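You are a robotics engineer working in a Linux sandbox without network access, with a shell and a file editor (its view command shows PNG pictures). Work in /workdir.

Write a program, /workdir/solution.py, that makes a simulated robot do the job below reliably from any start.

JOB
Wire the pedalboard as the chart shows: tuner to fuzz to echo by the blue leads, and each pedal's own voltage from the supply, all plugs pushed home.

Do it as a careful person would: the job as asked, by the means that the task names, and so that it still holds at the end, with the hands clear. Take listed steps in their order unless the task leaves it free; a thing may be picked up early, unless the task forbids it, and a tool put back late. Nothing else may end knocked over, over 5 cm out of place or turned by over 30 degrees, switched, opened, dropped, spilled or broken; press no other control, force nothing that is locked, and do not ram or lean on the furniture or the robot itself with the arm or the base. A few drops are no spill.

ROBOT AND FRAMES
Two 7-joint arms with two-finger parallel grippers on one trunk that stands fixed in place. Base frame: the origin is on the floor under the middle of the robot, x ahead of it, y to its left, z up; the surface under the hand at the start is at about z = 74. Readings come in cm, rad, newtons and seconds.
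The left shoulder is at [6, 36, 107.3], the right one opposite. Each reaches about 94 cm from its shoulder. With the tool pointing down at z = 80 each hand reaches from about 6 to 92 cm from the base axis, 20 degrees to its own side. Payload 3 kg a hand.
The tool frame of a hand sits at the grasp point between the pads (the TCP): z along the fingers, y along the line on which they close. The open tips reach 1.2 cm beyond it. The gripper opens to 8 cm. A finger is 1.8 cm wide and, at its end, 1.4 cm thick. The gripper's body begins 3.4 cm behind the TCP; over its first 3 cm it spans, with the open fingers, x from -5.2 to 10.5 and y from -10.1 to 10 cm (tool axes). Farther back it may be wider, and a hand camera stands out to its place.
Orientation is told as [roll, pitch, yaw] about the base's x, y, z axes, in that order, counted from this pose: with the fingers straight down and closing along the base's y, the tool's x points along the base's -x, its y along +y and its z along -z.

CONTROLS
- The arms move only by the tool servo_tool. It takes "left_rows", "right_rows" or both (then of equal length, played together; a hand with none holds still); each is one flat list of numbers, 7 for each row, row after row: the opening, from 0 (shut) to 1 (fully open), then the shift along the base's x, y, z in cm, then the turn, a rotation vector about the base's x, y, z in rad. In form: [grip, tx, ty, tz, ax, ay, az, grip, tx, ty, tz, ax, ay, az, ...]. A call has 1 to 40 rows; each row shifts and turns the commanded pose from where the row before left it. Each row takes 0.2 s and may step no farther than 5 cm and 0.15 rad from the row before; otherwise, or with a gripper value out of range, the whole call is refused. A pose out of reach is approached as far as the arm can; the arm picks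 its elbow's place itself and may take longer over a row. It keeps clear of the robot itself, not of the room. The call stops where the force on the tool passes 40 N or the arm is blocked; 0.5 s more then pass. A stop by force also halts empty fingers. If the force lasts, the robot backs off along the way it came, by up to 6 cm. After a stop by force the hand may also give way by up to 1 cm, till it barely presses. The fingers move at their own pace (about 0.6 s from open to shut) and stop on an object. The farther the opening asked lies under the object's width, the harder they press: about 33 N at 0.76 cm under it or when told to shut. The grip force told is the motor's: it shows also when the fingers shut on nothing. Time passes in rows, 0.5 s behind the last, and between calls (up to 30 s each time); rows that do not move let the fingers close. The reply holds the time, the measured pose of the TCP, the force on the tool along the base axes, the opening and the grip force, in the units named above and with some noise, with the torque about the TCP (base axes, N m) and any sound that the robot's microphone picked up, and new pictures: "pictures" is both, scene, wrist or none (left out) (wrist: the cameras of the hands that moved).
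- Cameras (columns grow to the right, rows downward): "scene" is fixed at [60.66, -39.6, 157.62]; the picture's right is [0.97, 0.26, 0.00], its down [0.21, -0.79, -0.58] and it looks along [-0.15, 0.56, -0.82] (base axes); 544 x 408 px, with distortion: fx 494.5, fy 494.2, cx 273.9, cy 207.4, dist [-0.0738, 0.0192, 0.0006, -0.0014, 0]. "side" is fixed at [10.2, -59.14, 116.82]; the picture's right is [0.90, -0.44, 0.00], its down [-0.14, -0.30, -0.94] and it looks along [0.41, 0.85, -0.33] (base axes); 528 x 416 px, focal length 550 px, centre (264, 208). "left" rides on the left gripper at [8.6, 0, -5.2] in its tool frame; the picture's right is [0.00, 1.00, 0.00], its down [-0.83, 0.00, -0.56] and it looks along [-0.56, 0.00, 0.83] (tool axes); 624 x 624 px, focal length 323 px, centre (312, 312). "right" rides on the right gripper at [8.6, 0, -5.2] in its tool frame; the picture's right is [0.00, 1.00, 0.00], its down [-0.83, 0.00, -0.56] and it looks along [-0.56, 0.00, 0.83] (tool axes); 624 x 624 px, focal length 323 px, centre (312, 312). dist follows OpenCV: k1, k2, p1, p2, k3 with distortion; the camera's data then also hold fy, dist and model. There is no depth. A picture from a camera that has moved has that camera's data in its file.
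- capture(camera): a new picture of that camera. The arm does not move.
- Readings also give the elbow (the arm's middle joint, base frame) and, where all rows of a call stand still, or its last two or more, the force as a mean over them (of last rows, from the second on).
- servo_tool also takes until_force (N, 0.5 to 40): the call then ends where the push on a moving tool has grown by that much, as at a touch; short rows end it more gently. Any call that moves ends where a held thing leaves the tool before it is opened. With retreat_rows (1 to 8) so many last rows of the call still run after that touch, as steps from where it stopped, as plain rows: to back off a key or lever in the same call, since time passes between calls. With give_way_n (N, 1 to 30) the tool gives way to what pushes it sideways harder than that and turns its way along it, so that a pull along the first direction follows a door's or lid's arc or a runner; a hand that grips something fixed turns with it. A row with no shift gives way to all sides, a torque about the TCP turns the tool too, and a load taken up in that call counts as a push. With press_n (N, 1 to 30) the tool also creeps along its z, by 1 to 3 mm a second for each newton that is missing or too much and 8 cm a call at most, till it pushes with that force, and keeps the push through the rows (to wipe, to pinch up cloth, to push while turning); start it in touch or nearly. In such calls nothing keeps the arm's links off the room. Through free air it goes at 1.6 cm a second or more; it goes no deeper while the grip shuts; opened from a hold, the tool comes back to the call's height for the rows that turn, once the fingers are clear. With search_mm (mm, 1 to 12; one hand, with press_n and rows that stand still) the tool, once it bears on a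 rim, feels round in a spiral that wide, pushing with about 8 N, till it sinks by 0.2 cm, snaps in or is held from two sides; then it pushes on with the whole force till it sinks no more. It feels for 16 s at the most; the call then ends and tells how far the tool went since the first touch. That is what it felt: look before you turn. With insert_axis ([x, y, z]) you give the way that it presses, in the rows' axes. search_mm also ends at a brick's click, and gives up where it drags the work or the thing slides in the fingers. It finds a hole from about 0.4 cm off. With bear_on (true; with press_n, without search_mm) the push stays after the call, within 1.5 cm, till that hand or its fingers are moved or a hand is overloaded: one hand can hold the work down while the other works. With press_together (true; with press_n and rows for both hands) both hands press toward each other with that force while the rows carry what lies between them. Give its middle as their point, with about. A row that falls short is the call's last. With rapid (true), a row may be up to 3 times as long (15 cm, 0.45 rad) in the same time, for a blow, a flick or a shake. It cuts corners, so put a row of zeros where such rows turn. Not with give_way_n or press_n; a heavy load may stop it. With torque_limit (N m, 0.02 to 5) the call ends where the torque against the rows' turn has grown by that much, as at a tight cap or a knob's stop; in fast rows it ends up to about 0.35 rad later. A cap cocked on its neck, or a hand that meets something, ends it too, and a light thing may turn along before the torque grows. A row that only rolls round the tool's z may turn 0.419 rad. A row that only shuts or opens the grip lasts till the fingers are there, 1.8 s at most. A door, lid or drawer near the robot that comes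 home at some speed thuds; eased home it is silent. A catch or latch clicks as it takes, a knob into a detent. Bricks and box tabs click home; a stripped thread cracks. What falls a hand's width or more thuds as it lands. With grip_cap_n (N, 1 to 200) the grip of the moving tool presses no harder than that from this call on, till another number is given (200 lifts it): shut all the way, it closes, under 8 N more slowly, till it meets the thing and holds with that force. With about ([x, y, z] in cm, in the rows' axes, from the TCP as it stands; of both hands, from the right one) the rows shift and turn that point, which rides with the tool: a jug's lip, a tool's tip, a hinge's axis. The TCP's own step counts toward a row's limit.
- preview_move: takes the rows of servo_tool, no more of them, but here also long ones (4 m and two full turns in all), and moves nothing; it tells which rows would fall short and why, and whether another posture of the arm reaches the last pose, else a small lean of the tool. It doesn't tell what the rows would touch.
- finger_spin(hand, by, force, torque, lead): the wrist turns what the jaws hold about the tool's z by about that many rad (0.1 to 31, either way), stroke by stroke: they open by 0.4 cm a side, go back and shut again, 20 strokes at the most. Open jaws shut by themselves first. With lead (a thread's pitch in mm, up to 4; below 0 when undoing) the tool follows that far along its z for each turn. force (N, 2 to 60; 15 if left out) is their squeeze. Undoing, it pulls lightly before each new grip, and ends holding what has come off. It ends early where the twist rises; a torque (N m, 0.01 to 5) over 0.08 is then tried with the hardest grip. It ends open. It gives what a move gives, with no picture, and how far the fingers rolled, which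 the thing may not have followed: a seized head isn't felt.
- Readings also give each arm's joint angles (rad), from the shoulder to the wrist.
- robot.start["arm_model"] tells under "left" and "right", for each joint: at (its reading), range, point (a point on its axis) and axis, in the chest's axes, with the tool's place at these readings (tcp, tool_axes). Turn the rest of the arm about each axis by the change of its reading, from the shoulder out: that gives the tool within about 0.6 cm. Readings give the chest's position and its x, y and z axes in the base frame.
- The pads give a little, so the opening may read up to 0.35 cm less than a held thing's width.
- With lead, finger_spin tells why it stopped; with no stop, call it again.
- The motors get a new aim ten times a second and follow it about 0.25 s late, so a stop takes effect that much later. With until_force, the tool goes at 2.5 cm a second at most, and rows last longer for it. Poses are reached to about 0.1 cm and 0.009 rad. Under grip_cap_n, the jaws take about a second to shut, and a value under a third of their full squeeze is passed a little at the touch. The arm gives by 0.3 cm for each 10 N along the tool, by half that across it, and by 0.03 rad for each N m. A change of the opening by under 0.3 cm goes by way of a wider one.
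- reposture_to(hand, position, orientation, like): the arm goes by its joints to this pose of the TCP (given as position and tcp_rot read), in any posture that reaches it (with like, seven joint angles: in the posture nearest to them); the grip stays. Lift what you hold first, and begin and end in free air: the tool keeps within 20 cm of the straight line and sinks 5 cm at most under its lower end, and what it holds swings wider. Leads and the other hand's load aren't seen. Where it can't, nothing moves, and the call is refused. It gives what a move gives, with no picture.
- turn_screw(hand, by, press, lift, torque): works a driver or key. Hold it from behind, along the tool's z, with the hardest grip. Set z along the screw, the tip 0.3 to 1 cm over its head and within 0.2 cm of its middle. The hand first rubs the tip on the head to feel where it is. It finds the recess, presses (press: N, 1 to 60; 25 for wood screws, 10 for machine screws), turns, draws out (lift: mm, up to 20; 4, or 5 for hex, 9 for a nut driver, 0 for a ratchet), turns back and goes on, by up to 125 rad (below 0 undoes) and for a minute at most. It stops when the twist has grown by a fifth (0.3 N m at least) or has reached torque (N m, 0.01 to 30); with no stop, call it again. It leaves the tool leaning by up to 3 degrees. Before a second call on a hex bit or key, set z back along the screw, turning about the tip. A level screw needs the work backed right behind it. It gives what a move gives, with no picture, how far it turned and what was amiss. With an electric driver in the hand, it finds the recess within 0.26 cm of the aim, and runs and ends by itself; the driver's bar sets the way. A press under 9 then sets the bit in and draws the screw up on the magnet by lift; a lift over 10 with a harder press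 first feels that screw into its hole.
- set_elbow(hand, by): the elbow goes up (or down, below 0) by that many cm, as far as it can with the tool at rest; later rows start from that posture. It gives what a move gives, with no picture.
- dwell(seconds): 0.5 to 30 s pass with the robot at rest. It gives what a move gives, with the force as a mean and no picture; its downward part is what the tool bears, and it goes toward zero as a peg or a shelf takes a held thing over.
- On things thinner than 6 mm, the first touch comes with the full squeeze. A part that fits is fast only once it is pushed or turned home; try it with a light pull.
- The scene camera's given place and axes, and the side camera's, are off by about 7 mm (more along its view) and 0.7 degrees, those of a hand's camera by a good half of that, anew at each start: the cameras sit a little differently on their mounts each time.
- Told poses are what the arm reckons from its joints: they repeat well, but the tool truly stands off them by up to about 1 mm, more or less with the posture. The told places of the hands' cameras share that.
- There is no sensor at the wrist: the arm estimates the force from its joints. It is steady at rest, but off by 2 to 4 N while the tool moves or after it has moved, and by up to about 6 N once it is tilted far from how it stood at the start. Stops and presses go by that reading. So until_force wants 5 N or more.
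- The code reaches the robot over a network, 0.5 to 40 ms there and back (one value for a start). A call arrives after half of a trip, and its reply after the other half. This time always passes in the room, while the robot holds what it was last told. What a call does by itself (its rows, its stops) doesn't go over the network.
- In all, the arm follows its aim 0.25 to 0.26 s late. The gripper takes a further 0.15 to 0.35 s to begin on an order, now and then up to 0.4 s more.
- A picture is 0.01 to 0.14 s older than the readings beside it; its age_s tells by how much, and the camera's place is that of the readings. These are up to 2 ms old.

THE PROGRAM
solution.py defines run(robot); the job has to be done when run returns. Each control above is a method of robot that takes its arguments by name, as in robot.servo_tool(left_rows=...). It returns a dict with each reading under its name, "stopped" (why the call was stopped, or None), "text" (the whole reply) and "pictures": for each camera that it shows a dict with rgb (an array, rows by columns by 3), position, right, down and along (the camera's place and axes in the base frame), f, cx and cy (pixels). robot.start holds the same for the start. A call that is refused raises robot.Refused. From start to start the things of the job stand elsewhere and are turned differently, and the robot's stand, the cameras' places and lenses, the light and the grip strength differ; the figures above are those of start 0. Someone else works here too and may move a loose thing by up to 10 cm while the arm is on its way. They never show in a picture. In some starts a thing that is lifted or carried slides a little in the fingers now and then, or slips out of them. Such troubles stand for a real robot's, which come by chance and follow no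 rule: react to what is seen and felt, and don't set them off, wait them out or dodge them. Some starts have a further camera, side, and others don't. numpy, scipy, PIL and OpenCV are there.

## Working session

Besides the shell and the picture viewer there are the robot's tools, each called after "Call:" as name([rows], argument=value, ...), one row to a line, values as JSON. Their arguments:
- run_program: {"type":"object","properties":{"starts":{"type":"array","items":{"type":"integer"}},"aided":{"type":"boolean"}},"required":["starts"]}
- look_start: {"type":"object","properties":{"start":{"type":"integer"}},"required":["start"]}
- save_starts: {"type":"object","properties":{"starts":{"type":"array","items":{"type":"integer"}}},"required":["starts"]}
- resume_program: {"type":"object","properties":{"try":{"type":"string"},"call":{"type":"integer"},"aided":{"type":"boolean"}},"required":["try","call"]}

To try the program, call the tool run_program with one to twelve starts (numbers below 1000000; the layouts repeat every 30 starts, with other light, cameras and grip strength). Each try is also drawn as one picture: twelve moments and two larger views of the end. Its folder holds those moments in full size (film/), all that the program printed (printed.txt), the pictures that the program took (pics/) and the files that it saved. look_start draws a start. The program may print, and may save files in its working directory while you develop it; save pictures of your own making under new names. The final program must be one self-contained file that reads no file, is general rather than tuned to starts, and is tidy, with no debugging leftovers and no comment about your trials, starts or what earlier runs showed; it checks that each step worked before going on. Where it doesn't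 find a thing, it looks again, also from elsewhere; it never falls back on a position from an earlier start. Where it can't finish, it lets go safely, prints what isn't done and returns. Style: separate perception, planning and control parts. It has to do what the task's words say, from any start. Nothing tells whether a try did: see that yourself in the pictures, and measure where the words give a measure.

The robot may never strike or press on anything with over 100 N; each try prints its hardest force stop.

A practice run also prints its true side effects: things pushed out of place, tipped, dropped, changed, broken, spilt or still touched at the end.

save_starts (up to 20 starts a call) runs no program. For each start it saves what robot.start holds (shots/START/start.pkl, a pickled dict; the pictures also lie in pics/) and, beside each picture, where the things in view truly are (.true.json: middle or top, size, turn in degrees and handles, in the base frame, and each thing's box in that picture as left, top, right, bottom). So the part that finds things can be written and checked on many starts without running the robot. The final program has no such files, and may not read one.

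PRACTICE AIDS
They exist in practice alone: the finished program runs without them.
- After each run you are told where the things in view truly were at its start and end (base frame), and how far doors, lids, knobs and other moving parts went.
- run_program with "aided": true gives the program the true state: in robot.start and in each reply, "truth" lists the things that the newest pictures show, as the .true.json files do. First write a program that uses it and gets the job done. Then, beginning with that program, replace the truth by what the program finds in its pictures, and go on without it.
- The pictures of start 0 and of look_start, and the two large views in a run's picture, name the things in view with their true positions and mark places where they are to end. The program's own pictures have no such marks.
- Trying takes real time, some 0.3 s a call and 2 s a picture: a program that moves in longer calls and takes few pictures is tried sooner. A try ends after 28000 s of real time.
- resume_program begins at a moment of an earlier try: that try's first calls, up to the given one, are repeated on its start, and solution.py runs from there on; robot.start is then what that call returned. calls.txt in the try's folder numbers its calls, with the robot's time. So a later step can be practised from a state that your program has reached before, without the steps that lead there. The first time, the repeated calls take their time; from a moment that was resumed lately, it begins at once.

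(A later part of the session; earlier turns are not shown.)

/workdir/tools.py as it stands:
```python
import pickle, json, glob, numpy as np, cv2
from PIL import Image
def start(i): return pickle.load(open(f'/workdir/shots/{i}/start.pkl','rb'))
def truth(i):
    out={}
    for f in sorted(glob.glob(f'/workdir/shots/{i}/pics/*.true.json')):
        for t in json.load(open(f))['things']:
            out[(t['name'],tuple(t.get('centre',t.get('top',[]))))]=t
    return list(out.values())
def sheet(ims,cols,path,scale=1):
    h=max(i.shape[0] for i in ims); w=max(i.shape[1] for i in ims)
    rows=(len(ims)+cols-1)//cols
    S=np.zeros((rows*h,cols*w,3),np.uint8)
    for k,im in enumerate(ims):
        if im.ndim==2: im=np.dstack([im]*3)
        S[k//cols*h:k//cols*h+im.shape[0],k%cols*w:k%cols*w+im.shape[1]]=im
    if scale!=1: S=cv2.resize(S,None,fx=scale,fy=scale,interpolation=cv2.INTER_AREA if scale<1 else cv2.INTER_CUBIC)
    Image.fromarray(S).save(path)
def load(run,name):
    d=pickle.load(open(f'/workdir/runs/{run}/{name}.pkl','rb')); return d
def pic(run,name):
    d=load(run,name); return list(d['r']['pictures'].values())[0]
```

View /workdir/tmp/b.png

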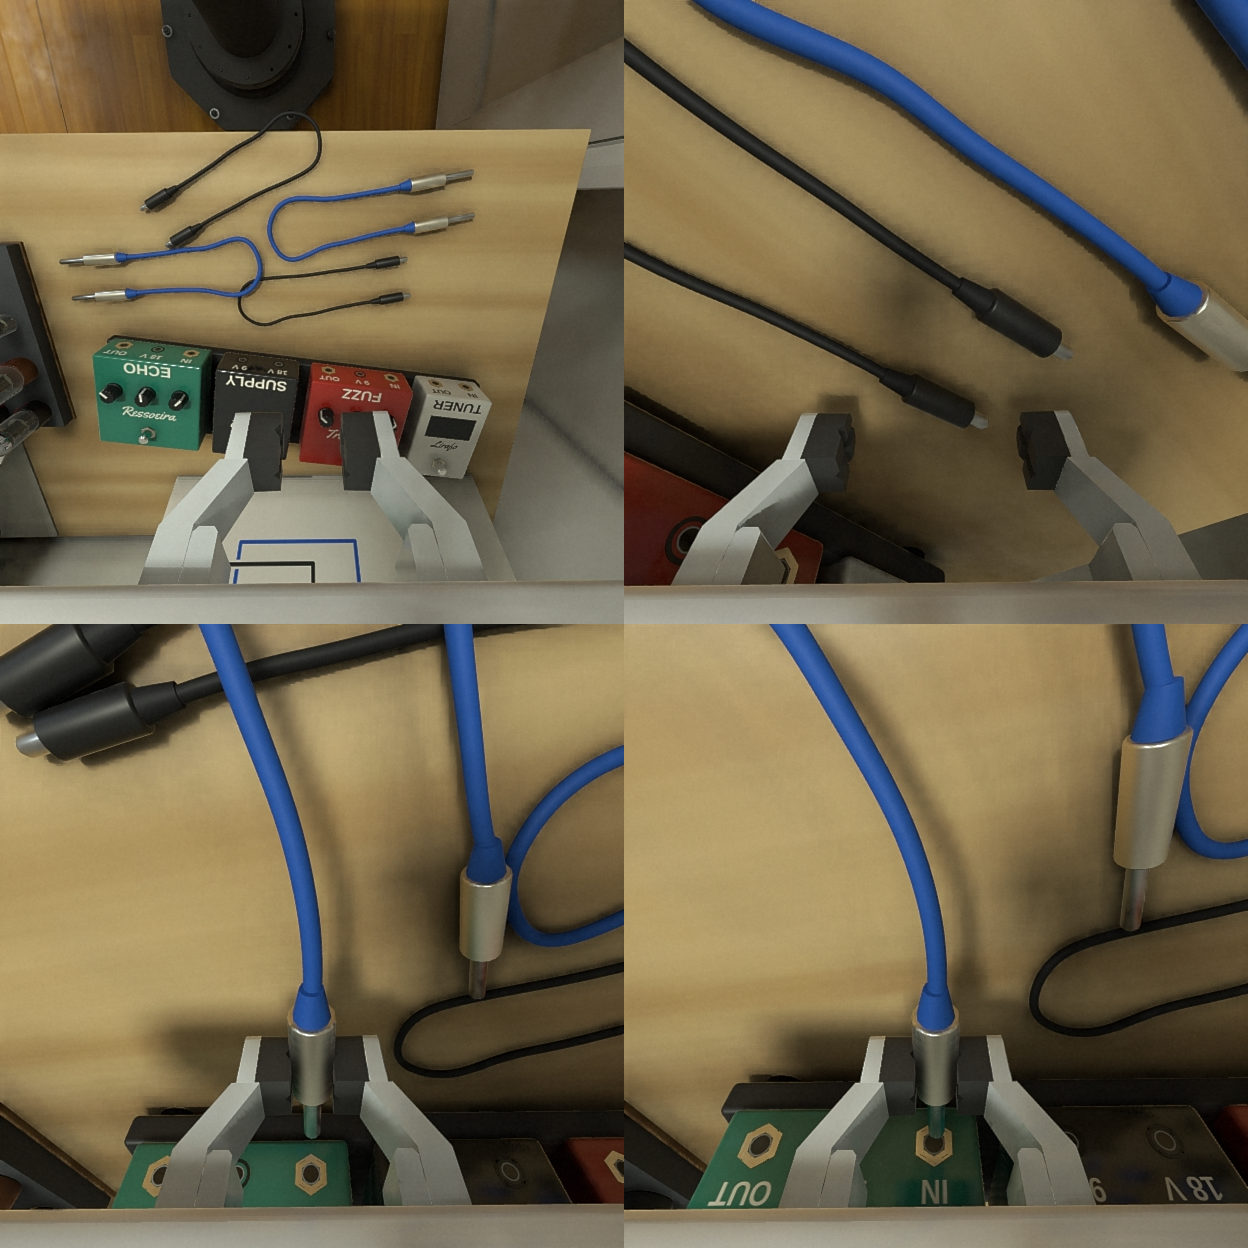

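View /workdir/tmp/a.png

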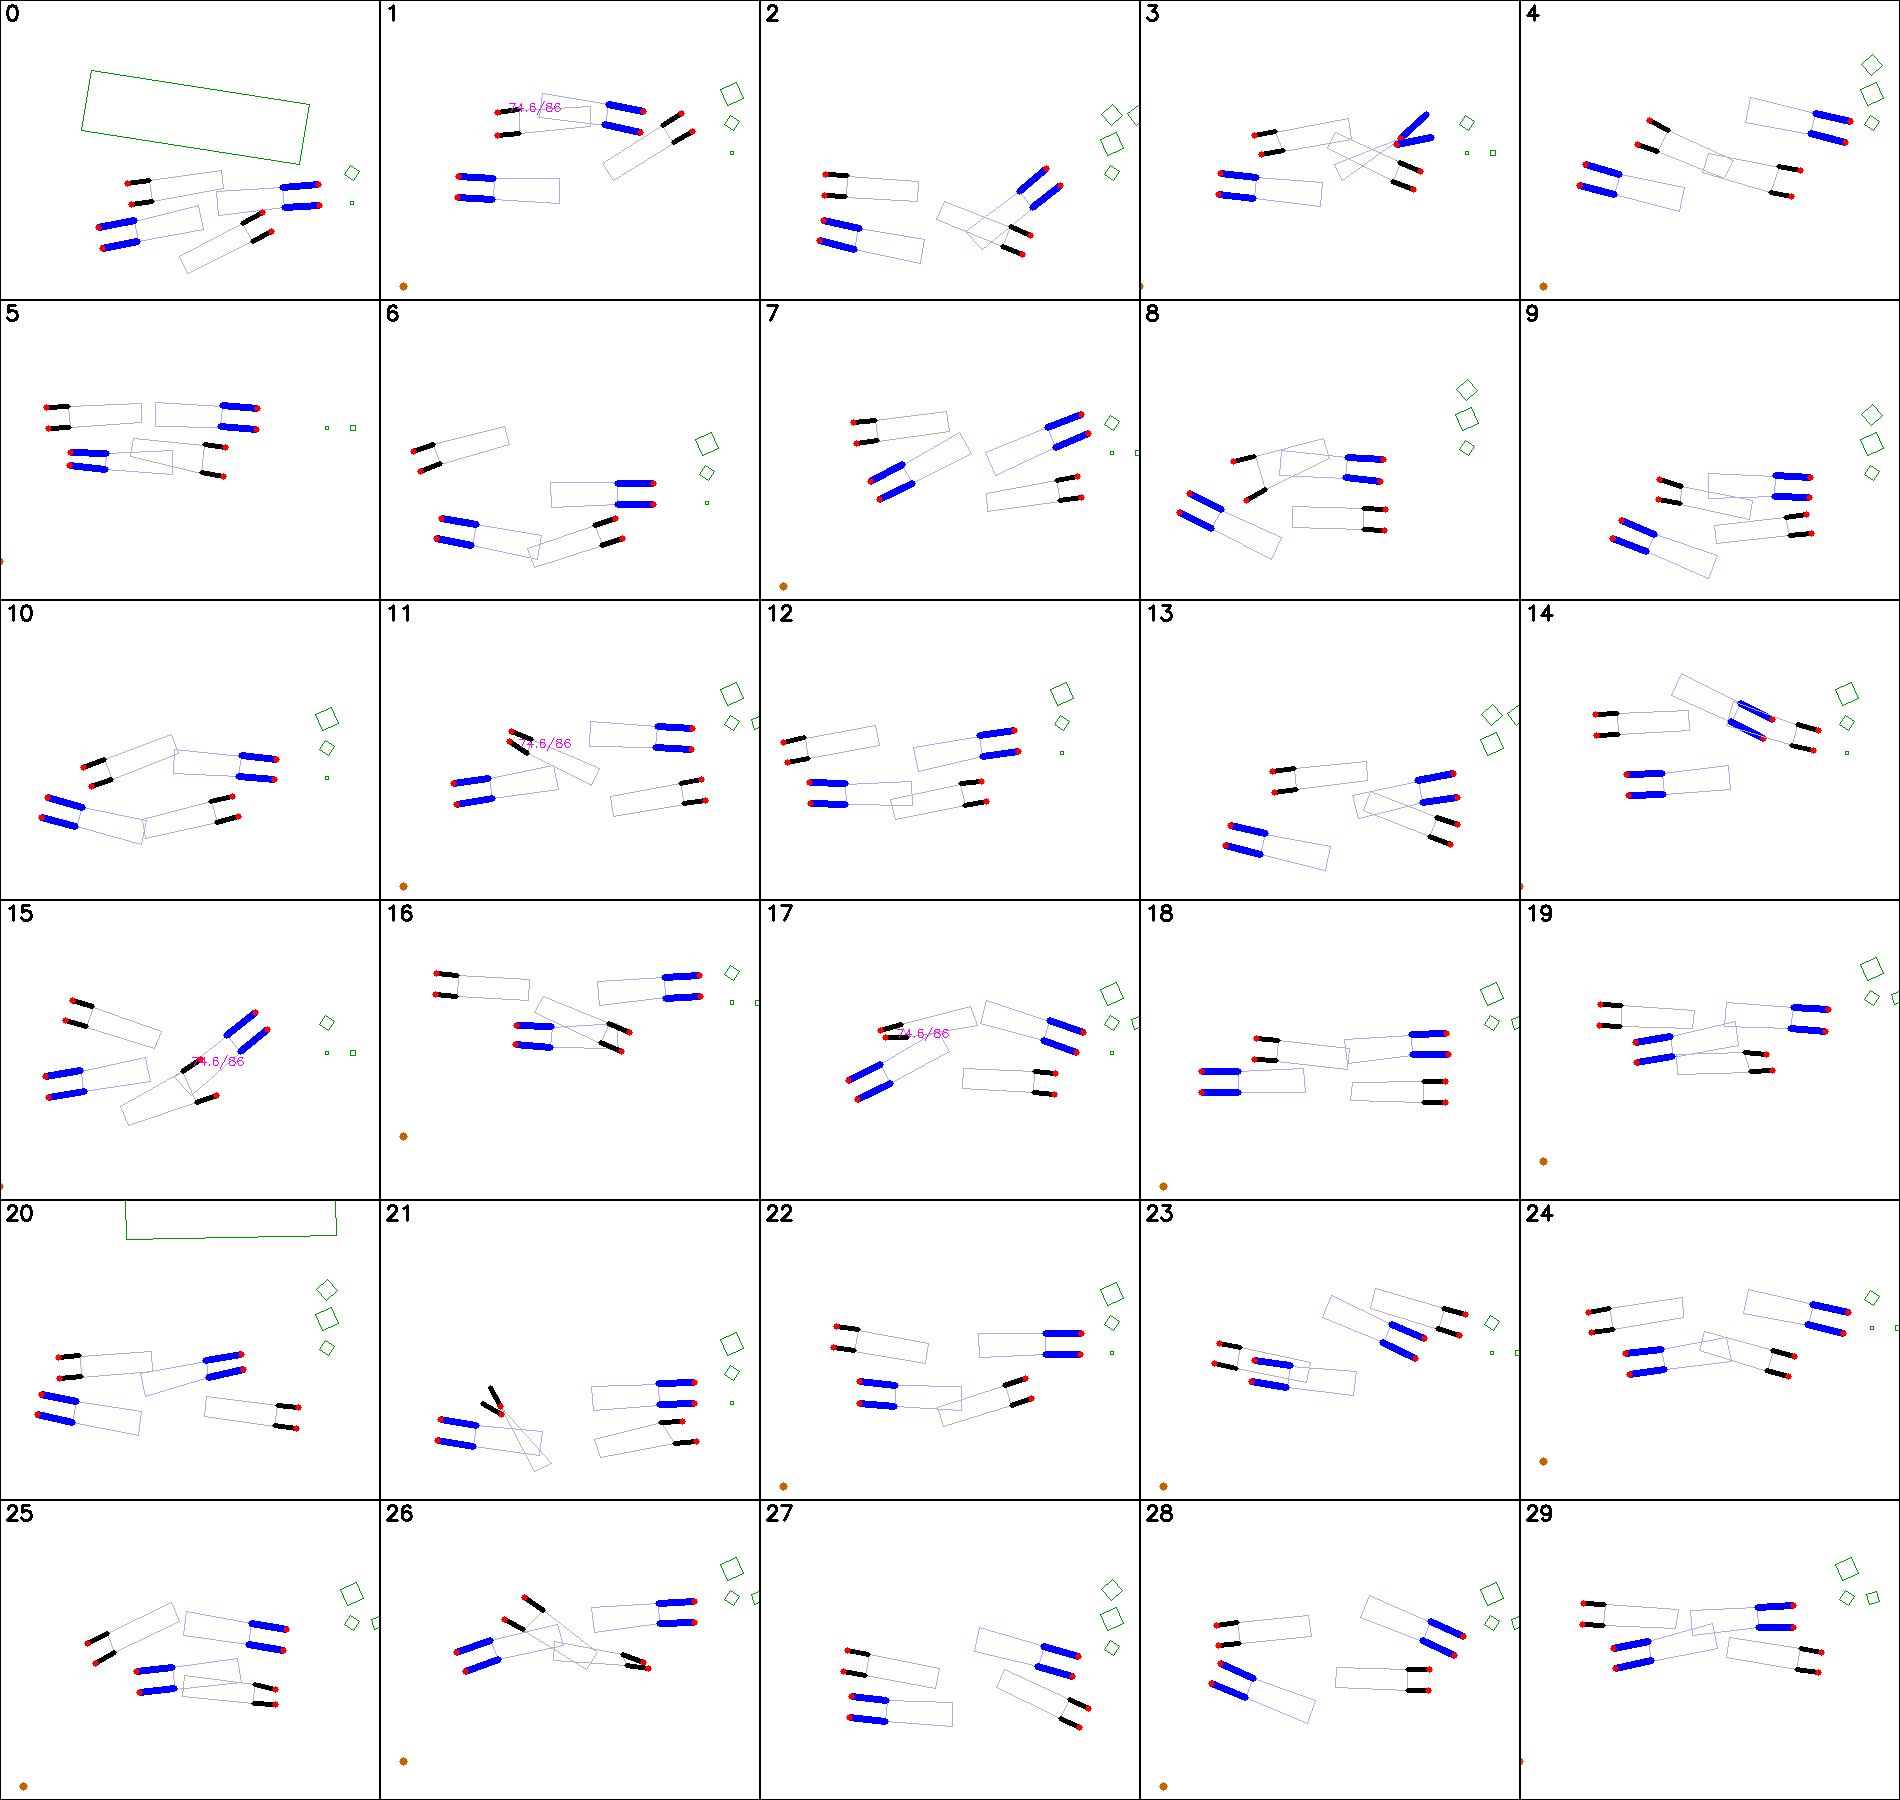

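```bash
cd /workdir; df -h . | tail -1; du -sh runs/* shots; ls runs/008_start0/pics | head; cat runs/008_start0/pics/$(ls runs/008_start0/pics | grep json | head -1); head -c 1500 runs/008_start0/calls.txt; python -c "
from tools import *
d=start(0); import pprint
pprint.pprint(d['arm_model']); print([k for k in d])
print(d['text'][:1500])
"; cat runs/008_start0/printed.txt | cut -c1-260 | head -30
```

```text
/dev/vda        252G  1.8G   80G   3% /
41M	runs/003_start0
36M	runs/004_start0
39M	runs/005_start0
8.9M	runs/006_start0
9.8M	runs/007_start0
43M	runs/008_start0
155M	shots
000_left.json
000_left.png
000_right.json
000_right.png
000_scene.json
000_scene.png
000_side.json
000_side.png
011_left.json
011_left.png
{"position": [46.53, 36.09, 110.47], "right": [-0.0003, 1.0, 0.0006], "down": [0.8265, -0.0001, 0.5629], "along": [0.5629, 0.0007, -0.8265], "f": 322.8, "cx": 312.0, "cy": 312.0, "age_s": 0.063}1 2.0 s servo_tool
2 3.3 s servo_tool
3 5.2 s set_elbow
4 6.7 s set_elbow
5 8.0 s servo_tool
6 9.8 s servo_tool
7 10.9 s servo_tool
8 12.1 s servo_tool
9 12.1 s capture
10 13.5 s servo_tool
11 13.5 s capture
12 13.6 s capture
13 15.1 s servo_tool
14 17.1 s servo_tool
15 17.1 s capture
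16 18.8 s servo_tool
17 18.9 s capture
18 20.6 s servo_tool
19 20.6 s capture
20 22.6 s servo_tool
21 22.6 s capture
22 25.2 s servo_tool
23 25.2 s capture
24 27.6 s servo_tool
25 27.6 s capture
26 29.7 s servo_tool
27 29.8 s capture
28 31.3 s servo_tool
29 31.3 s capture
30 31.4 s capture
31 32.7 s servo_tool
32 33.5 s servo_tool
33 33.5 s capture
34 34.2 s servo_tool
35 35.0 s servo_tool
36 35.7 s servo_tool
37 36.5 s servo_tool
38 37.2 s servo_tool
39 37.9 s servo_tool
40 38.7 s servo_tool
41 39.4 s servo_tool
42 40.2 s servo_tool
43 40.9 s servo_tool
44 41.6 s servo_tool
45 42.4 s servo_tool
46 42.4 s capture
47 42.5 s capture
48 44.0 s servo_tool
49 45.4 s servo_tool
50 45.4 s capture
51 46.9 s servo_tool
52 47.0 s capture
53 48.5 s servo_tool
54 51.0 s servo_tool
55 52.7 s servo_tool
56 54.2 s servo_tool
57 54.3 s capture
58 56.0 s servo_tool
59 56.1 s capture
60 56.1 s capture
61 57.9 s servo_tool
62 57.9 s capture
63 60.8 s servo_tool
64 60.9 s capture
65 63.0 s servo_tool
66 63.0 s capture
67 64.6 s servo_tool
68 64.6 s capture
69 67.3 s servo_tool
70 67.4 s capture
71 69.9 s servo_tool
72 70.0 s capture
73 72.1 s servo_tool
74 72.1 s capture
75 73.7 s servo_tool
76 73.7 s capture
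77 73{'left': {'at': [-0.00803,
                 -0.14591,
                 0.00646,
                 2.2869,
                 0.00105,
                 0.9992,
                 -0.00209],
          'axis': [[0.0, 0.0, -1.0],
                   [-0.008, 1.0, 0.0],
                   [0.1454, 0.0012, -0.9894],
                   [-0.0016, 1.0, 0.0009],
                   [-0.8417, -0.0019, 0.5399],
                   [-0.0022, 1.0, 0.0],
                   [-0.0013, 0.0, 1.0]],
          'point': [[6.0, 36.0, 0.0],
                    [6.0, 36.0, 0.0],
                    [1.41, 35.96, 31.26],
                    [9.57, 35.98, 32.46],
                    [46.35, 36.05, 18.68],
                    [46.35, 36.05, 18.68],
                    [55.16, 36.07, 7.99]],
          'range': [[-2.86234, 2.86234],
                    [-1.72788, 1.72788],
                    [-2.86234, 2.86234],
                    [0.10472, 3.03687],
                    [-2.86234, 2.86234],
                    [-0.57596, 3.12414],
                    [-3.64774, 2.07694]],
          'slides': [False, False, False, False, False, False, False],
          'tcp': [55.17, 36.07, -2.01],
          'tool_axes': [[-1.0, -0.0001, -0.0013],
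                        [-0.0001, 1.0, 0.0],
                        [0.0013, 0.0, -1.0]]},
 'right': {'at': [0.57823,
                  -0.25552,
                  0.15202,
                  2.24955,
                  0.04189,
                  1.14476,
                  0.70808],
           'axis': [[0.0, 0.0, 1.0],
                    [-0.5466, 0.8374, 0.0],
                    [-0.2116, -0.1381, 0.9675],
                    [-0.6629, 0.7477, -0.0382],
                    [0.6918, 0.5923, -0.413],
                    [-0.6504, 0.7596, -0.0001],
                    [0.0003, 0.0001, -1.0]],
           'point': [[6.0, -36.0, 0.0],
                     [6.0, -36.0, 0.0],
                     [-0.69, -40.36, 30.57],
                     [5.24, -35.01, 32.64],
                     [34.17, -9.79, 24.28],
                     [34.17, -9.79, 24.28],
                     [40.85, -4.06, 13.58]],
           'range': [[-2.86234, 2.86234],
                     [-1.72788, 1.72788],
                     [-2.86234, 2.86234],
                     [0.10472, 3.03687],
                     [-2.86234, 2.86234],
                     [-0.57596, 3.12414],
                     [-3.64774, 2.07694]],
           'slides': [False, False, False, False, False, False, False],
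           'tcp': [40.86, -4.06, 3.58],
           'tool_axes': [[-1.0, 0.0, -0.0003],
                         [0.0, 1.0, 0.0001],
                         [0.0003, 0.0001, -1.0]]}}
['stopped', 'text', 't', 'left_position', 'left_tcp_rot', 'left_force', 'left_torque', 'left_opening', 'left_finger_force', 'left_joint angles', 'left_elbow', 'right_position', 'right_tcp_rot', 'right_force', 'right_torque', 'right_opening', 'right_finger_force', 'right_joint angles', 'right_elbow', 'chest position', 'chest axes', 'pictures', 'arm_model']
t: 0.0
left_position: [55.16, 36.07, 105.28]
left_tcp_rot: [0.0, -0.002, 0.0]
left_force: [0.0, 0.0, 0.0]
left_torque: [0.0, 0.0, 0.0]
left_opening: 7.99
left_finger_force: 0.1
left_joint angles: [-0.009, -0.147, 0.007, 2.286, 0.002, 1.0, -0.002]
left_elbow: [9.6, 36.0, 139.8]
right_position: [40.85, -4.06, 110.87]
right_tcp_rot: [0.0, 0.0, 0.0]
right_force: [0.0, 0.0, 0.0]
right_torque: [0.0, 0.0, 0.0]
right_opening: 7.99
right_finger_force: 0.0
right_joint angles: [0.578, -0.255, 0.152, 2.25, 0.042, 1.145, 0.709]
right_elbow: [5.2, -34.98, 139.9]
chest position: [-0.0, -0.0, 107.28]
chest axes: [[1.0, 0.0, 0.0], [0.0, 1.0, 0.0], [0.0, 0.0, 1.0]]
 t 3.3 p [50.02, 24.99, 99.95] rot [0.002, -0.002, 0.0] F [-0.1, 2.3, 0.2] T [-0.01, -0.01, -0.09] open 7.99 0.1 q [0.099, -0.187, 0.145, 2.478, 0.033, 0.846, 0.222] elb [7.99, 34.6, 139.91]
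elbow down t 5.2 p [50.01, 24.97, 100.02] rot [0.0, 0.0, 0.0] F [1.1, 0.8, -0.2] T [0.06, 0.07, -0.15] open 7.99 0.0 q [-0.833, -0.375, 1.059, 2.461, 0.415, 0.913, -0.068] elb [6.11, 25.41, 138.2]
elbow up t 6.7 p [50.01, 25.0, 100.0] rot [0.0, -0.002, 0.0] F [-0.1, 2.0, 0.8] T [-0.06, -0.13, -0.19] open 7.99 0.1 q [-0.356, -0.223, 0.597, 2.475, 0.164, 0.859, 0.12] elb [7.3, 31.5, 139.58]
STOP stopped in row 4 (left hand): the force on the tool passed its limit at 40 N (the readings are from after the stop); the commanded pose is now the measured one
down t 12.1 p [51.61, 24.12, 76.84] rot [-0.007, 0.0, 0.787] F [-0.9, 0.9, -0.8] T [0.03, -0.16, -0.01] open 5.51 0.0 q [-0.066, 0.449, 0.251, 2.447, -0.393, 0.272, 1.328] elb [27.01, 35.29, 132.34]
shut t 13.5 p [51.61, 24.11, 76.86] rot [-0.007, 0.0, 0.787] F [-1.2, 1.5, -1.1] T [-0.06, -0.17, -0.04] open 0.0 25.7 q [-0.066, 0.449, 0.251, 2.445, -0.393, 0.274, 1.328] elb [27.01, 35.29, 132.34]
0 tcp s,d,z [ 9.1  8.3 76.9] [('power', [7.9, 12.4, 74.5], 109.0, 90), ('power', [9.2, 8.4, 74.5], 109.0, 90), ('power', [-14.4, 11.9, 74.5], -53.0, 90), ('power', [-16.9, 15.3, 74.5], -53.0, 90)]
1 tcp s,d,z [ 6.3 11.5 92. ] [('power', [7.9, 12.4, 74.5], 109.0, 90), ('power', [9.2, 8.4, 74.5], 109.0, 90), ('power', [-14.4, 11.9, 74.5], -53.0, 90), ('power', [-16.9, 15.3, 74.5], -53.0, 90)]
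2 tcp s,d,z [  6.4  11.7 100. ] [('power', [7.9, 12.4, 74.5], 109.0, 90), ('power', [9.2, 8.4, 74.5], 109.0, 90), ('power', [-14.4, 11.9, 74.5], -53.0, 90), ('power', [-16.9, 15.3, 74.5], -53.0, 90)]
3 tcp s,d,z [  6.4  11.5 108. ] [('power', [7.9, 12.4, 74.5], 109.0, 90), ('power', [9.2, 8.4, 74.5], 109.0, 90), ('power', [-14.4, 11.9, 74.5], -53.0, 90), ('power', [-16.9, 15.3, 74.5], -53.0, 90)]
4 tcp s,d,z [  6.8   7.1 108. ] [('power', [7.9, 12.4, 74.5], 109.0, 90), ('power', [9.2, 8.4, 74.5], 109.0, 90), ('power', [-14.4, 11.9, 74.5], -53.0, 90), ('power', [-16.9, 15.3, 74.5], -53.0, 90)]
5 tcp s,d,z [ 6.8  7.  98. ] [('power', [7.9, 12.4, 74.5], 109.0, 90), ('power', [9.2, 8.4, 74.5], 109.0, 90), ('power', [-14.4, 11.9, 74.5], -53.0, 90), ('power', [-16.9, 15.3, 74.5], -53.0, 90)]
6 tcp s,d,z [ 6.8  6.9 90. ] [('power', [7.9, 12.4, 74.5], 109.0, 90), ('power', [9.2, 8.4, 74.5], 109.0, 90), ('power', [-14.4, 11.9, 74.5], -53.0, 90), ('power', [-16.9, 15.3, 74.5], -53.0, 90)]
7 tcp s,d,z [ 6.8  7.1 83. ] [('power', [7.9, 12.4, 74.5], 109.0, 90), ('power', [9.2, 8.4, 74.5], 109.0, 90), ('power', [-14.4, 11.9, 74.5], -53.0, 90), ('power', [-16.9, 15.3, 74.5], -53.0, 90)]
8 tcp s,d,z [ 6.8  7.  78.8] [('power', [7.9, 12.4, 74.5], 109.0, 90), ('power', [9.2, 8.4, 74.5], 109.0, 90), ('power', [-14.4, 11.9, 74.5], -53.0, 90), ('power', [-16.9, 15.3, 74.5], -53.0, 90)]
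  depth -0.58 [-1.4  2.7 -0.2] []
  depth -0.46 [-1.3  2.1 -0.3] []
  depth -0.26 [-1.1  2.5  0.8] []
  depth -0.05 [-1.6  1.2  0.6] []
  depth 0.15 [-0.8  1.2  0.4] []
  depth 0.39 [-0.9  0.4  0.1] []
  depth 0.50 [-0.6  0.6  0. ] []
  depth 0.75 [-1.1  1.2  1.4] []
  depth 0.93 [-1.4  1.5  0. ] []
  depth 1.17 [-1.4  1.4 -1.3] []
  depth 1.39 [-2.   1.3 -1.3] []
  depth 1.43 [-6.4  2.5  0.4] []
9 tcp s,d,z [ 6.8  1.  78.8] [('power', [7.9, 12.4, 74.5], 109.0, 90), ('power', [9.2, 8.4, 74.5], 109.0, 90), ('power', [-14.4, 11.9, 74.5], -53.0, 90), ('power', [-16.9, 15.3, 74.5], -53.0, 90)]
10 tcp s,d,z [ 6.8  0.9 86.8] [('power', [7.9, 12.4, 74.5], 109.0, 90), ('power', [9.2, 8.4, 74.5], 109.0, 90), ('power', [-14.4, 11.9, 74.5], -53.0, 90), ('power', [-16.9, 15.3, 74.5], -53.0, 90)]
down t 54.2 p [46.71, -7.38, 75.37] rot [0.0, 0.002, -0.714] F [-0.8, 1.5, 0.6] T [-0.18, -0.16, 0.14] open 4.9 0.0 q [0.435, 0.726, 0.36, 1.983, -0.492, 0.52, 0.429] elb [28.99, 22.09, 125.79]
```

```bash
cd /workdir; python -c "
from tools import *
sheet([start(i)['pictures']['scene']['rgb'] for i in range(30)],5,'tmp/a.png',0.68)
"
```

```text
(no output)
```

View /workdir/tmp/a.png

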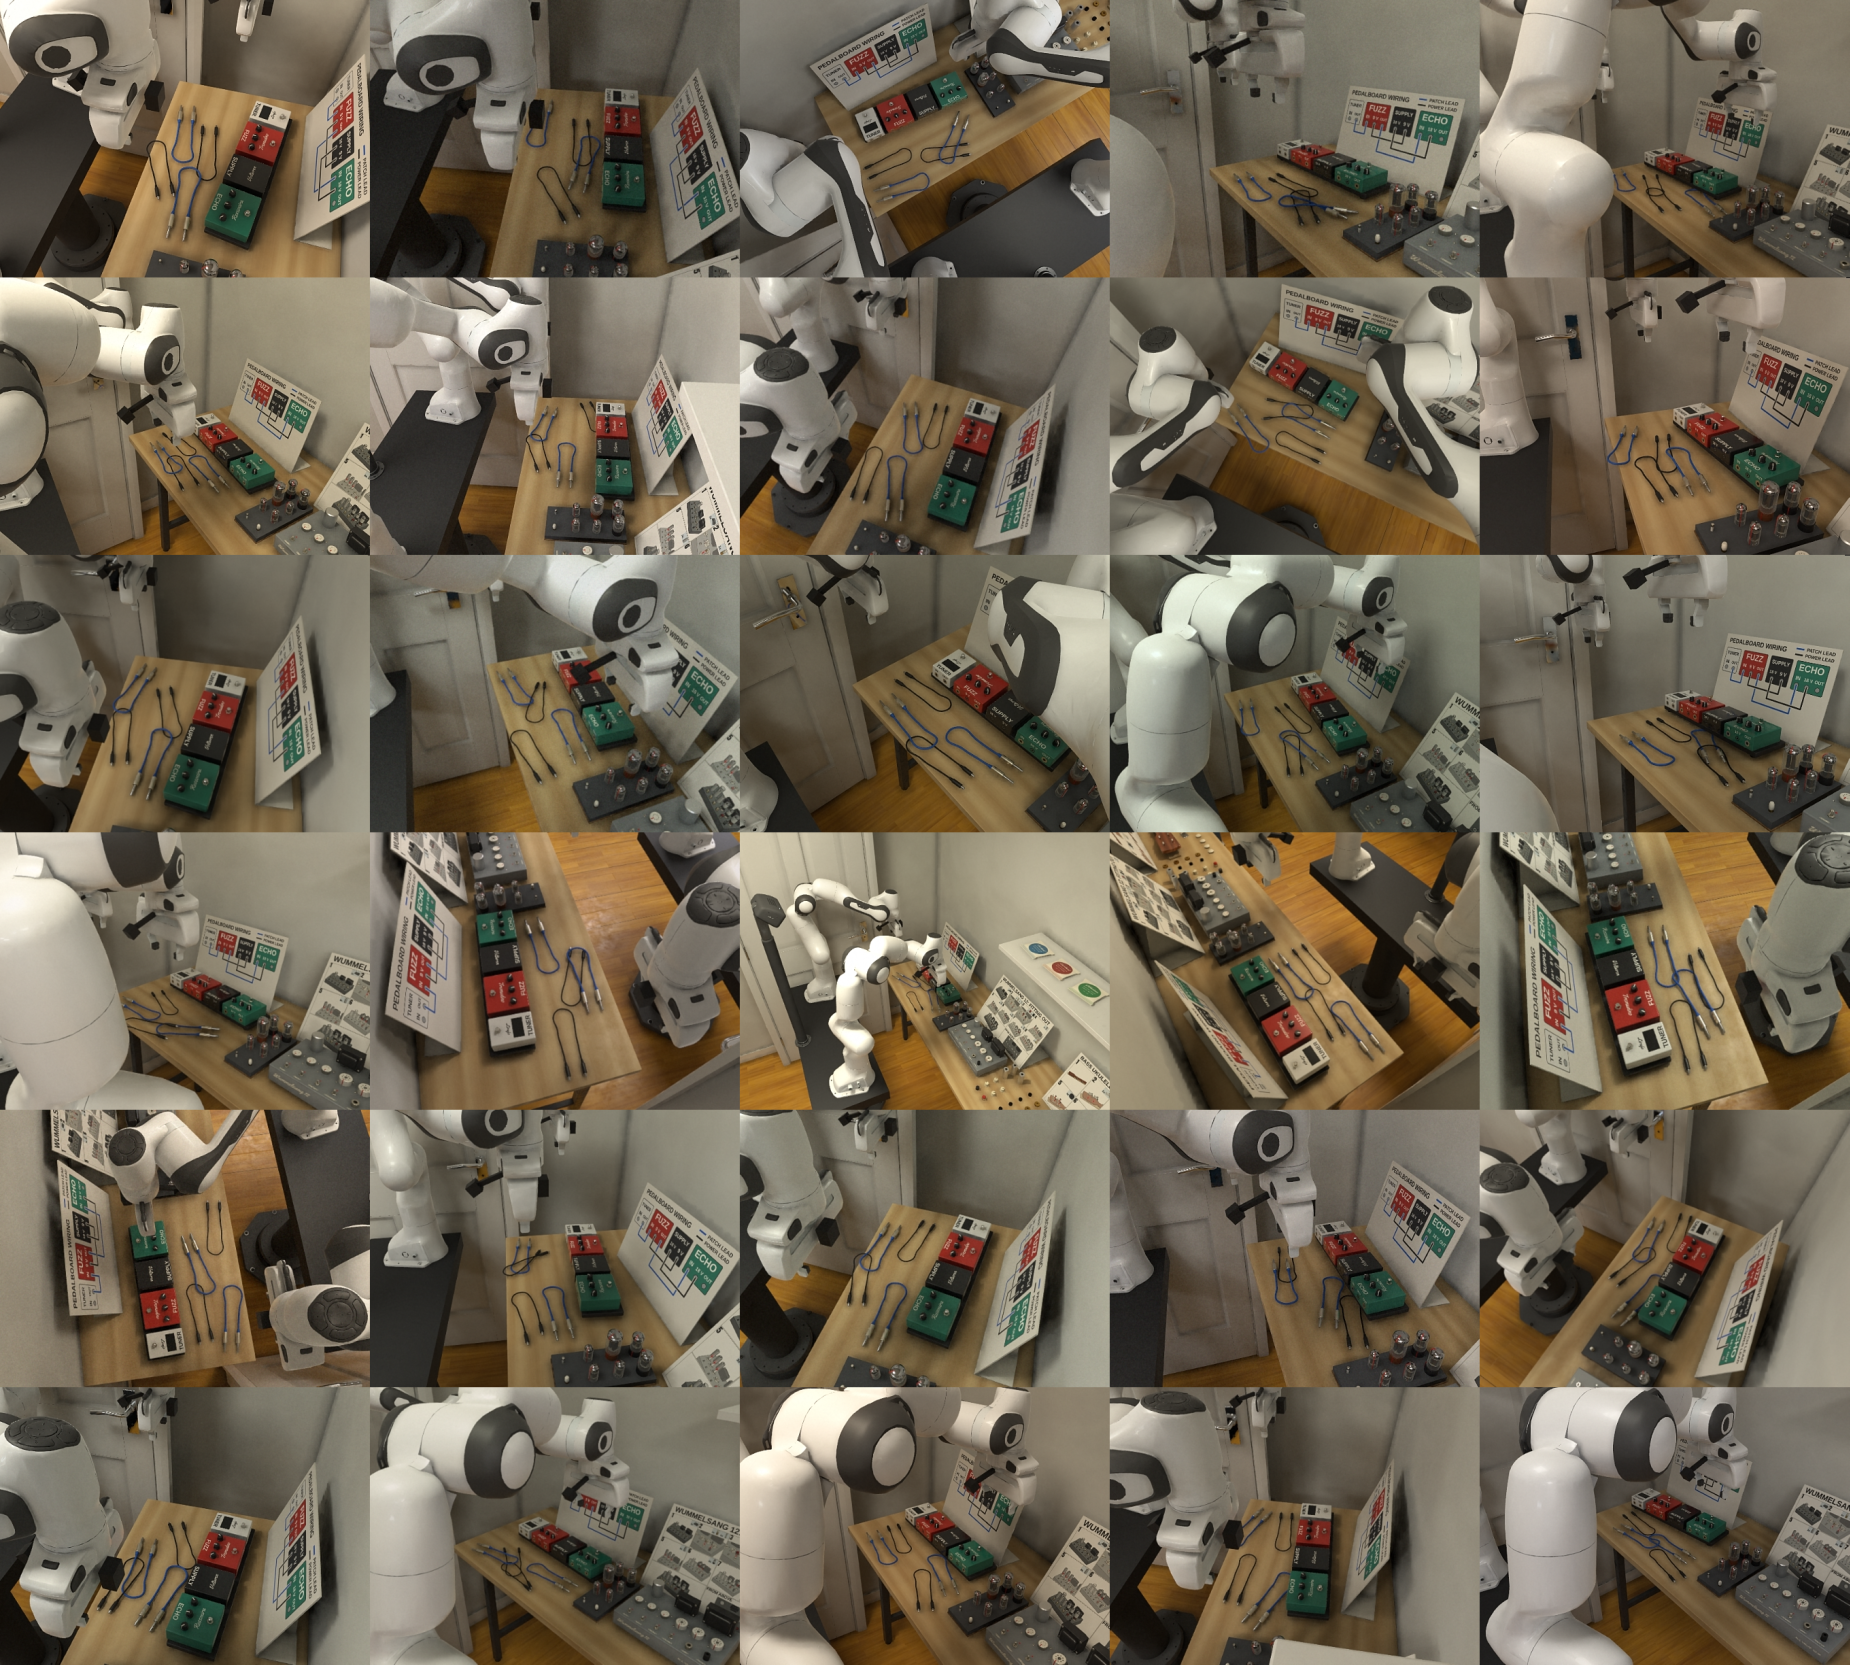

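```bash
cd /workdir; mkdir -p src; cat > kin_test.py <<'EOF'
from tools import *
from scipy.spatial.transform import Rotation as Rot
from explore_lib import ori
d=start(0); M=d['arm_model']['left']; chest=np.array(d['chest position'])
at=np.array(M['at']); ax=np.array(M['axis']); ax/=np.linalg.norm(ax,axis=1)[:,None]; pt=np.array(M['point'])+chest; tcp=np.array(M['tcp'])+chest; TA=np.array(M['tool_axes']).T
def fk(q):
    R=np.eye(3); t=np.zeros(3); A=[];P=[]
    Rs=Rot.from_rotvec(ax*(q-at)[:,None]).as_matrix()
    for i in range(7):
        A.append(R@ax[i]); P.append(R@pt[i]+t)
        t=t+R@(pt[i]-Rs[i]@pt[i]); R=R@Rs[i]
    A=np.array(A);P=np.array(P); p=R@tcp+t
    return p,R@TA,np.r_[np.cross(A,p-P).T,A.T],P[3]
log=pickle.load(open('runs/008_start0/log.pkl','rb'))
for q0,rows,q1,el in log:
    q=np.array(q0); rows=np.array(rows).reshape(-1,7)
    p,R,_,e0=fk(q); p1,R1,J1,e1=fk(np.array(q1))
    if np.linalg.norm(p1-p)<1: continue
    w=Rot.from_matrix(R1@R.T).as_rotvec(); n=20
    for k in range(1,n+1):
        pp=p+(p1-p)*k/n; RR=Rot.from_rotvec(w*k/n).as_matrix()@R
        for it in range(2):
            a,B,J,e=fk(q); q=q+np.linalg.pinv(J)@np.r_[pp-a,Rot.from_matrix(RR@B.T).as_rotvec()]
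    nv=np.linalg.svd(J1)[2][-1]; nv*=np.sign(nv[0]) 
    print(len(rows),p1.round(0),'elb0 %.1f pred %.1f true %.1f'%(e0[1],fk(q)[3][1],el[1]),'null diff %.3f'%(nv@(np.array(q1)-q)),'null to home %.3f'%(nv@(at-np.array(q1))),np.round(q1,2))
EOF
python kin_test.py
```

```text
4 [ 50.  25. 100.] elb0 36.0 pred 34.6 true 34.6 null diff 0.002 null to home -0.002 [ 0.1  -0.19  0.14  2.48  0.03  0.85  0.22]
4 [50. 25. 86.] elb0 31.5 pred 36.0 true 35.9 null diff 0.019 null to home 0.745 [-0.36  0.16  0.58  2.55 -0.2   0.46  0.39]
6 [52. 24. 84.] elb0 36.0 pred 35.7 true 35.6 null diff 0.023 null to home 0.758 [-0.18  0.24  0.4   2.49 -0.22  0.43  1.2 ]
2 [52. 24. 77.] elb0 35.5 pred 35.5 true 35.4 null diff 0.007 null to home 0.911 [-0.08  0.43  0.27  2.45 -0.38  0.3   1.32]
5 [52. 24. 84.] elb0 35.3 pred 35.5 true 35.4 null diff 0.015 null to home 0.739 [-0.17  0.24  0.39  2.5  -0.21  0.43  1.19]
7 [48. 22. 92.] elb0 35.4 pred 33.0 true 33.0 null diff 0.011 null to home 0.384 [-0.16 -0.06  0.49  2.58  0.06  0.61  1.07]
6 [ 48.  22. 100.] elb0 33.0 pred 32.3 true 32.3 null diff 0.007 null to home 0.240 [-0.13 -0.25  0.45  2.52  0.15  0.84  1.  ]
6 [ 48.  22. 108.] elb0 32.4 pred 32.2 true 32.2 null diff 0.005 null to home 0.190 [-0.12 -0.35  0.42  2.39  0.16  1.08  0.98]
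7 [ 52.  22. 108.] elb0 32.2 pred 33.4 true 33.5 null diff 0.013 null to home 0.223 [-0.03 -0.2   0.31  2.26  0.06  1.08  0.09]
10 [53. 22. 98.] elb0 33.5 pred 33.5 true 33.5 null diff 0.007 null to home 0.231 [-0.03 -0.06  0.32  2.39  0.02  0.81  0.13]
9 [53. 22. 90.] elb0 33.5 pred 33.7 true 33.7 null diff 0.007 null to home 0.255 [-0.02  0.12  0.31  2.44 -0.07  0.6   0.19]
8 [52. 22. 83.] elb0 33.7 pred 33.7 true 34.1 null diff -0.072 null to home 0.369 [-0.03  0.3   0.3   2.44 -0.22  0.44  0.3 ]
5 [53. 22. 79.] elb0 34.1 pred 33.8 true 33.7 null diff 0.005 null to home 0.387 [ 0.02  0.41  0.24  2.41 -0.29  0.35  0.35]
4 [56. 21. 79.] elb0 33.7 pred 33.7 true 33.7 null diff 0.004 null to home 0.386 [ 0.02  0.48  0.24  2.28 -0.28  0.41  0.33]
4 [59. 21. 87.] elb0 33.7 pred 34.2 true 34.1 null diff 0.007 null to home 0.356 [-0.04  0.33  0.31  2.23 -0.17  0.6   0.24]
5 [ 48.  15. 102.] elb0 34.1 pred 32.6 true 32.6 null diff 0.011 null to home 0.267 [ 0.01 -0.05  0.42  2.23  0.13  1.19  0.36]
5 [48. 15. 86.] elb0 32.6 pred 32.3 true 32.2 null diff 0.013 null to home 0.329 [0.04 0.26 0.39 2.33 0.   0.8  0.43]
6 [47. -7. 84.] elb0 32.2 pred 24.6 true 24.8 null diff -0.033 null to home 0.452 [ 0.35  0.54  0.47  2.05 -0.39  0.64  0.36]
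2 [47. -7. 77.] elb0 24.8 pred 22.8 true 22.7 null diff 0.007 null to home 0.470 [ 0.42  0.68  0.39  2.   -0.47  0.55  0.42]
5 [47. -7. 75.] elb0 22.7 pred 22.1 true 22.1 null diff 0.003 null to home 0.475 [ 0.44  0.73  0.36  1.98 -0.49  0.52  0.43]
6 [47. -7. 84.] elb0 22.2 pred 24.7 true 24.6 null diff 0.012 null to home 0.432 [ 0.36  0.54  0.46  2.04 -0.38  0.65  0.35]
12 [ 46.  -3. 100.] elb0 24.6 pred 29.4 true 29.3 null diff 0.017 null to home 0.308 [ 0.2   0.13  0.59  2.12 -0.09  0.92  0.12]
8 [ 48.   0. 111.] elb0 29.3 pred 30.7 true 30.7 null diff 0.010 null to home 0.270 [ 0.15 -0.01  0.55  1.98  0.01  1.18 -0.02]
5 [ 48.   3. 111.] elb0 30.7 pred 31.4 true 31.4 null diff 0.009 null to home 0.237 [ 0.12 -0.1   0.52  2.07  0.05  1.16  0.46]
11 [ 48.   3. 100.] elb0 31.4 pred 30.8 true 30.7 null diff 0.010 null to home 0.291 [ 0.13  0.04  0.53  2.23 -0.02  0.88  0.52]
10 [48.  3. 90.] elb0 30.8 pred 29.8 true 29.8 null diff 0.008 null to home 0.400 [ 0.17  0.23  0.49  2.29 -0.18  0.65  0.64]
8 [48.  4. 83.] elb0 29.8 pred 28.5 true 28.8 null diff -0.050 null to home 0.548 [ 0.2   0.41  0.43  2.28 -0.35  0.51  0.75]
5 [48.  3. 79.] elb0 28.8 pred 27.6 true 27.6 null diff 0.007 null to home 0.586 [ 0.26  0.51  0.36  2.26 -0.42  0.43  0.8 ]
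4 [51.  3. 79.] elb0 27.6 pred 27.5 true 27.4 null diff 0.004 null to home 0.587 [ 0.25  0.57  0.35  2.15 -0.41  0.49  0.76]
```

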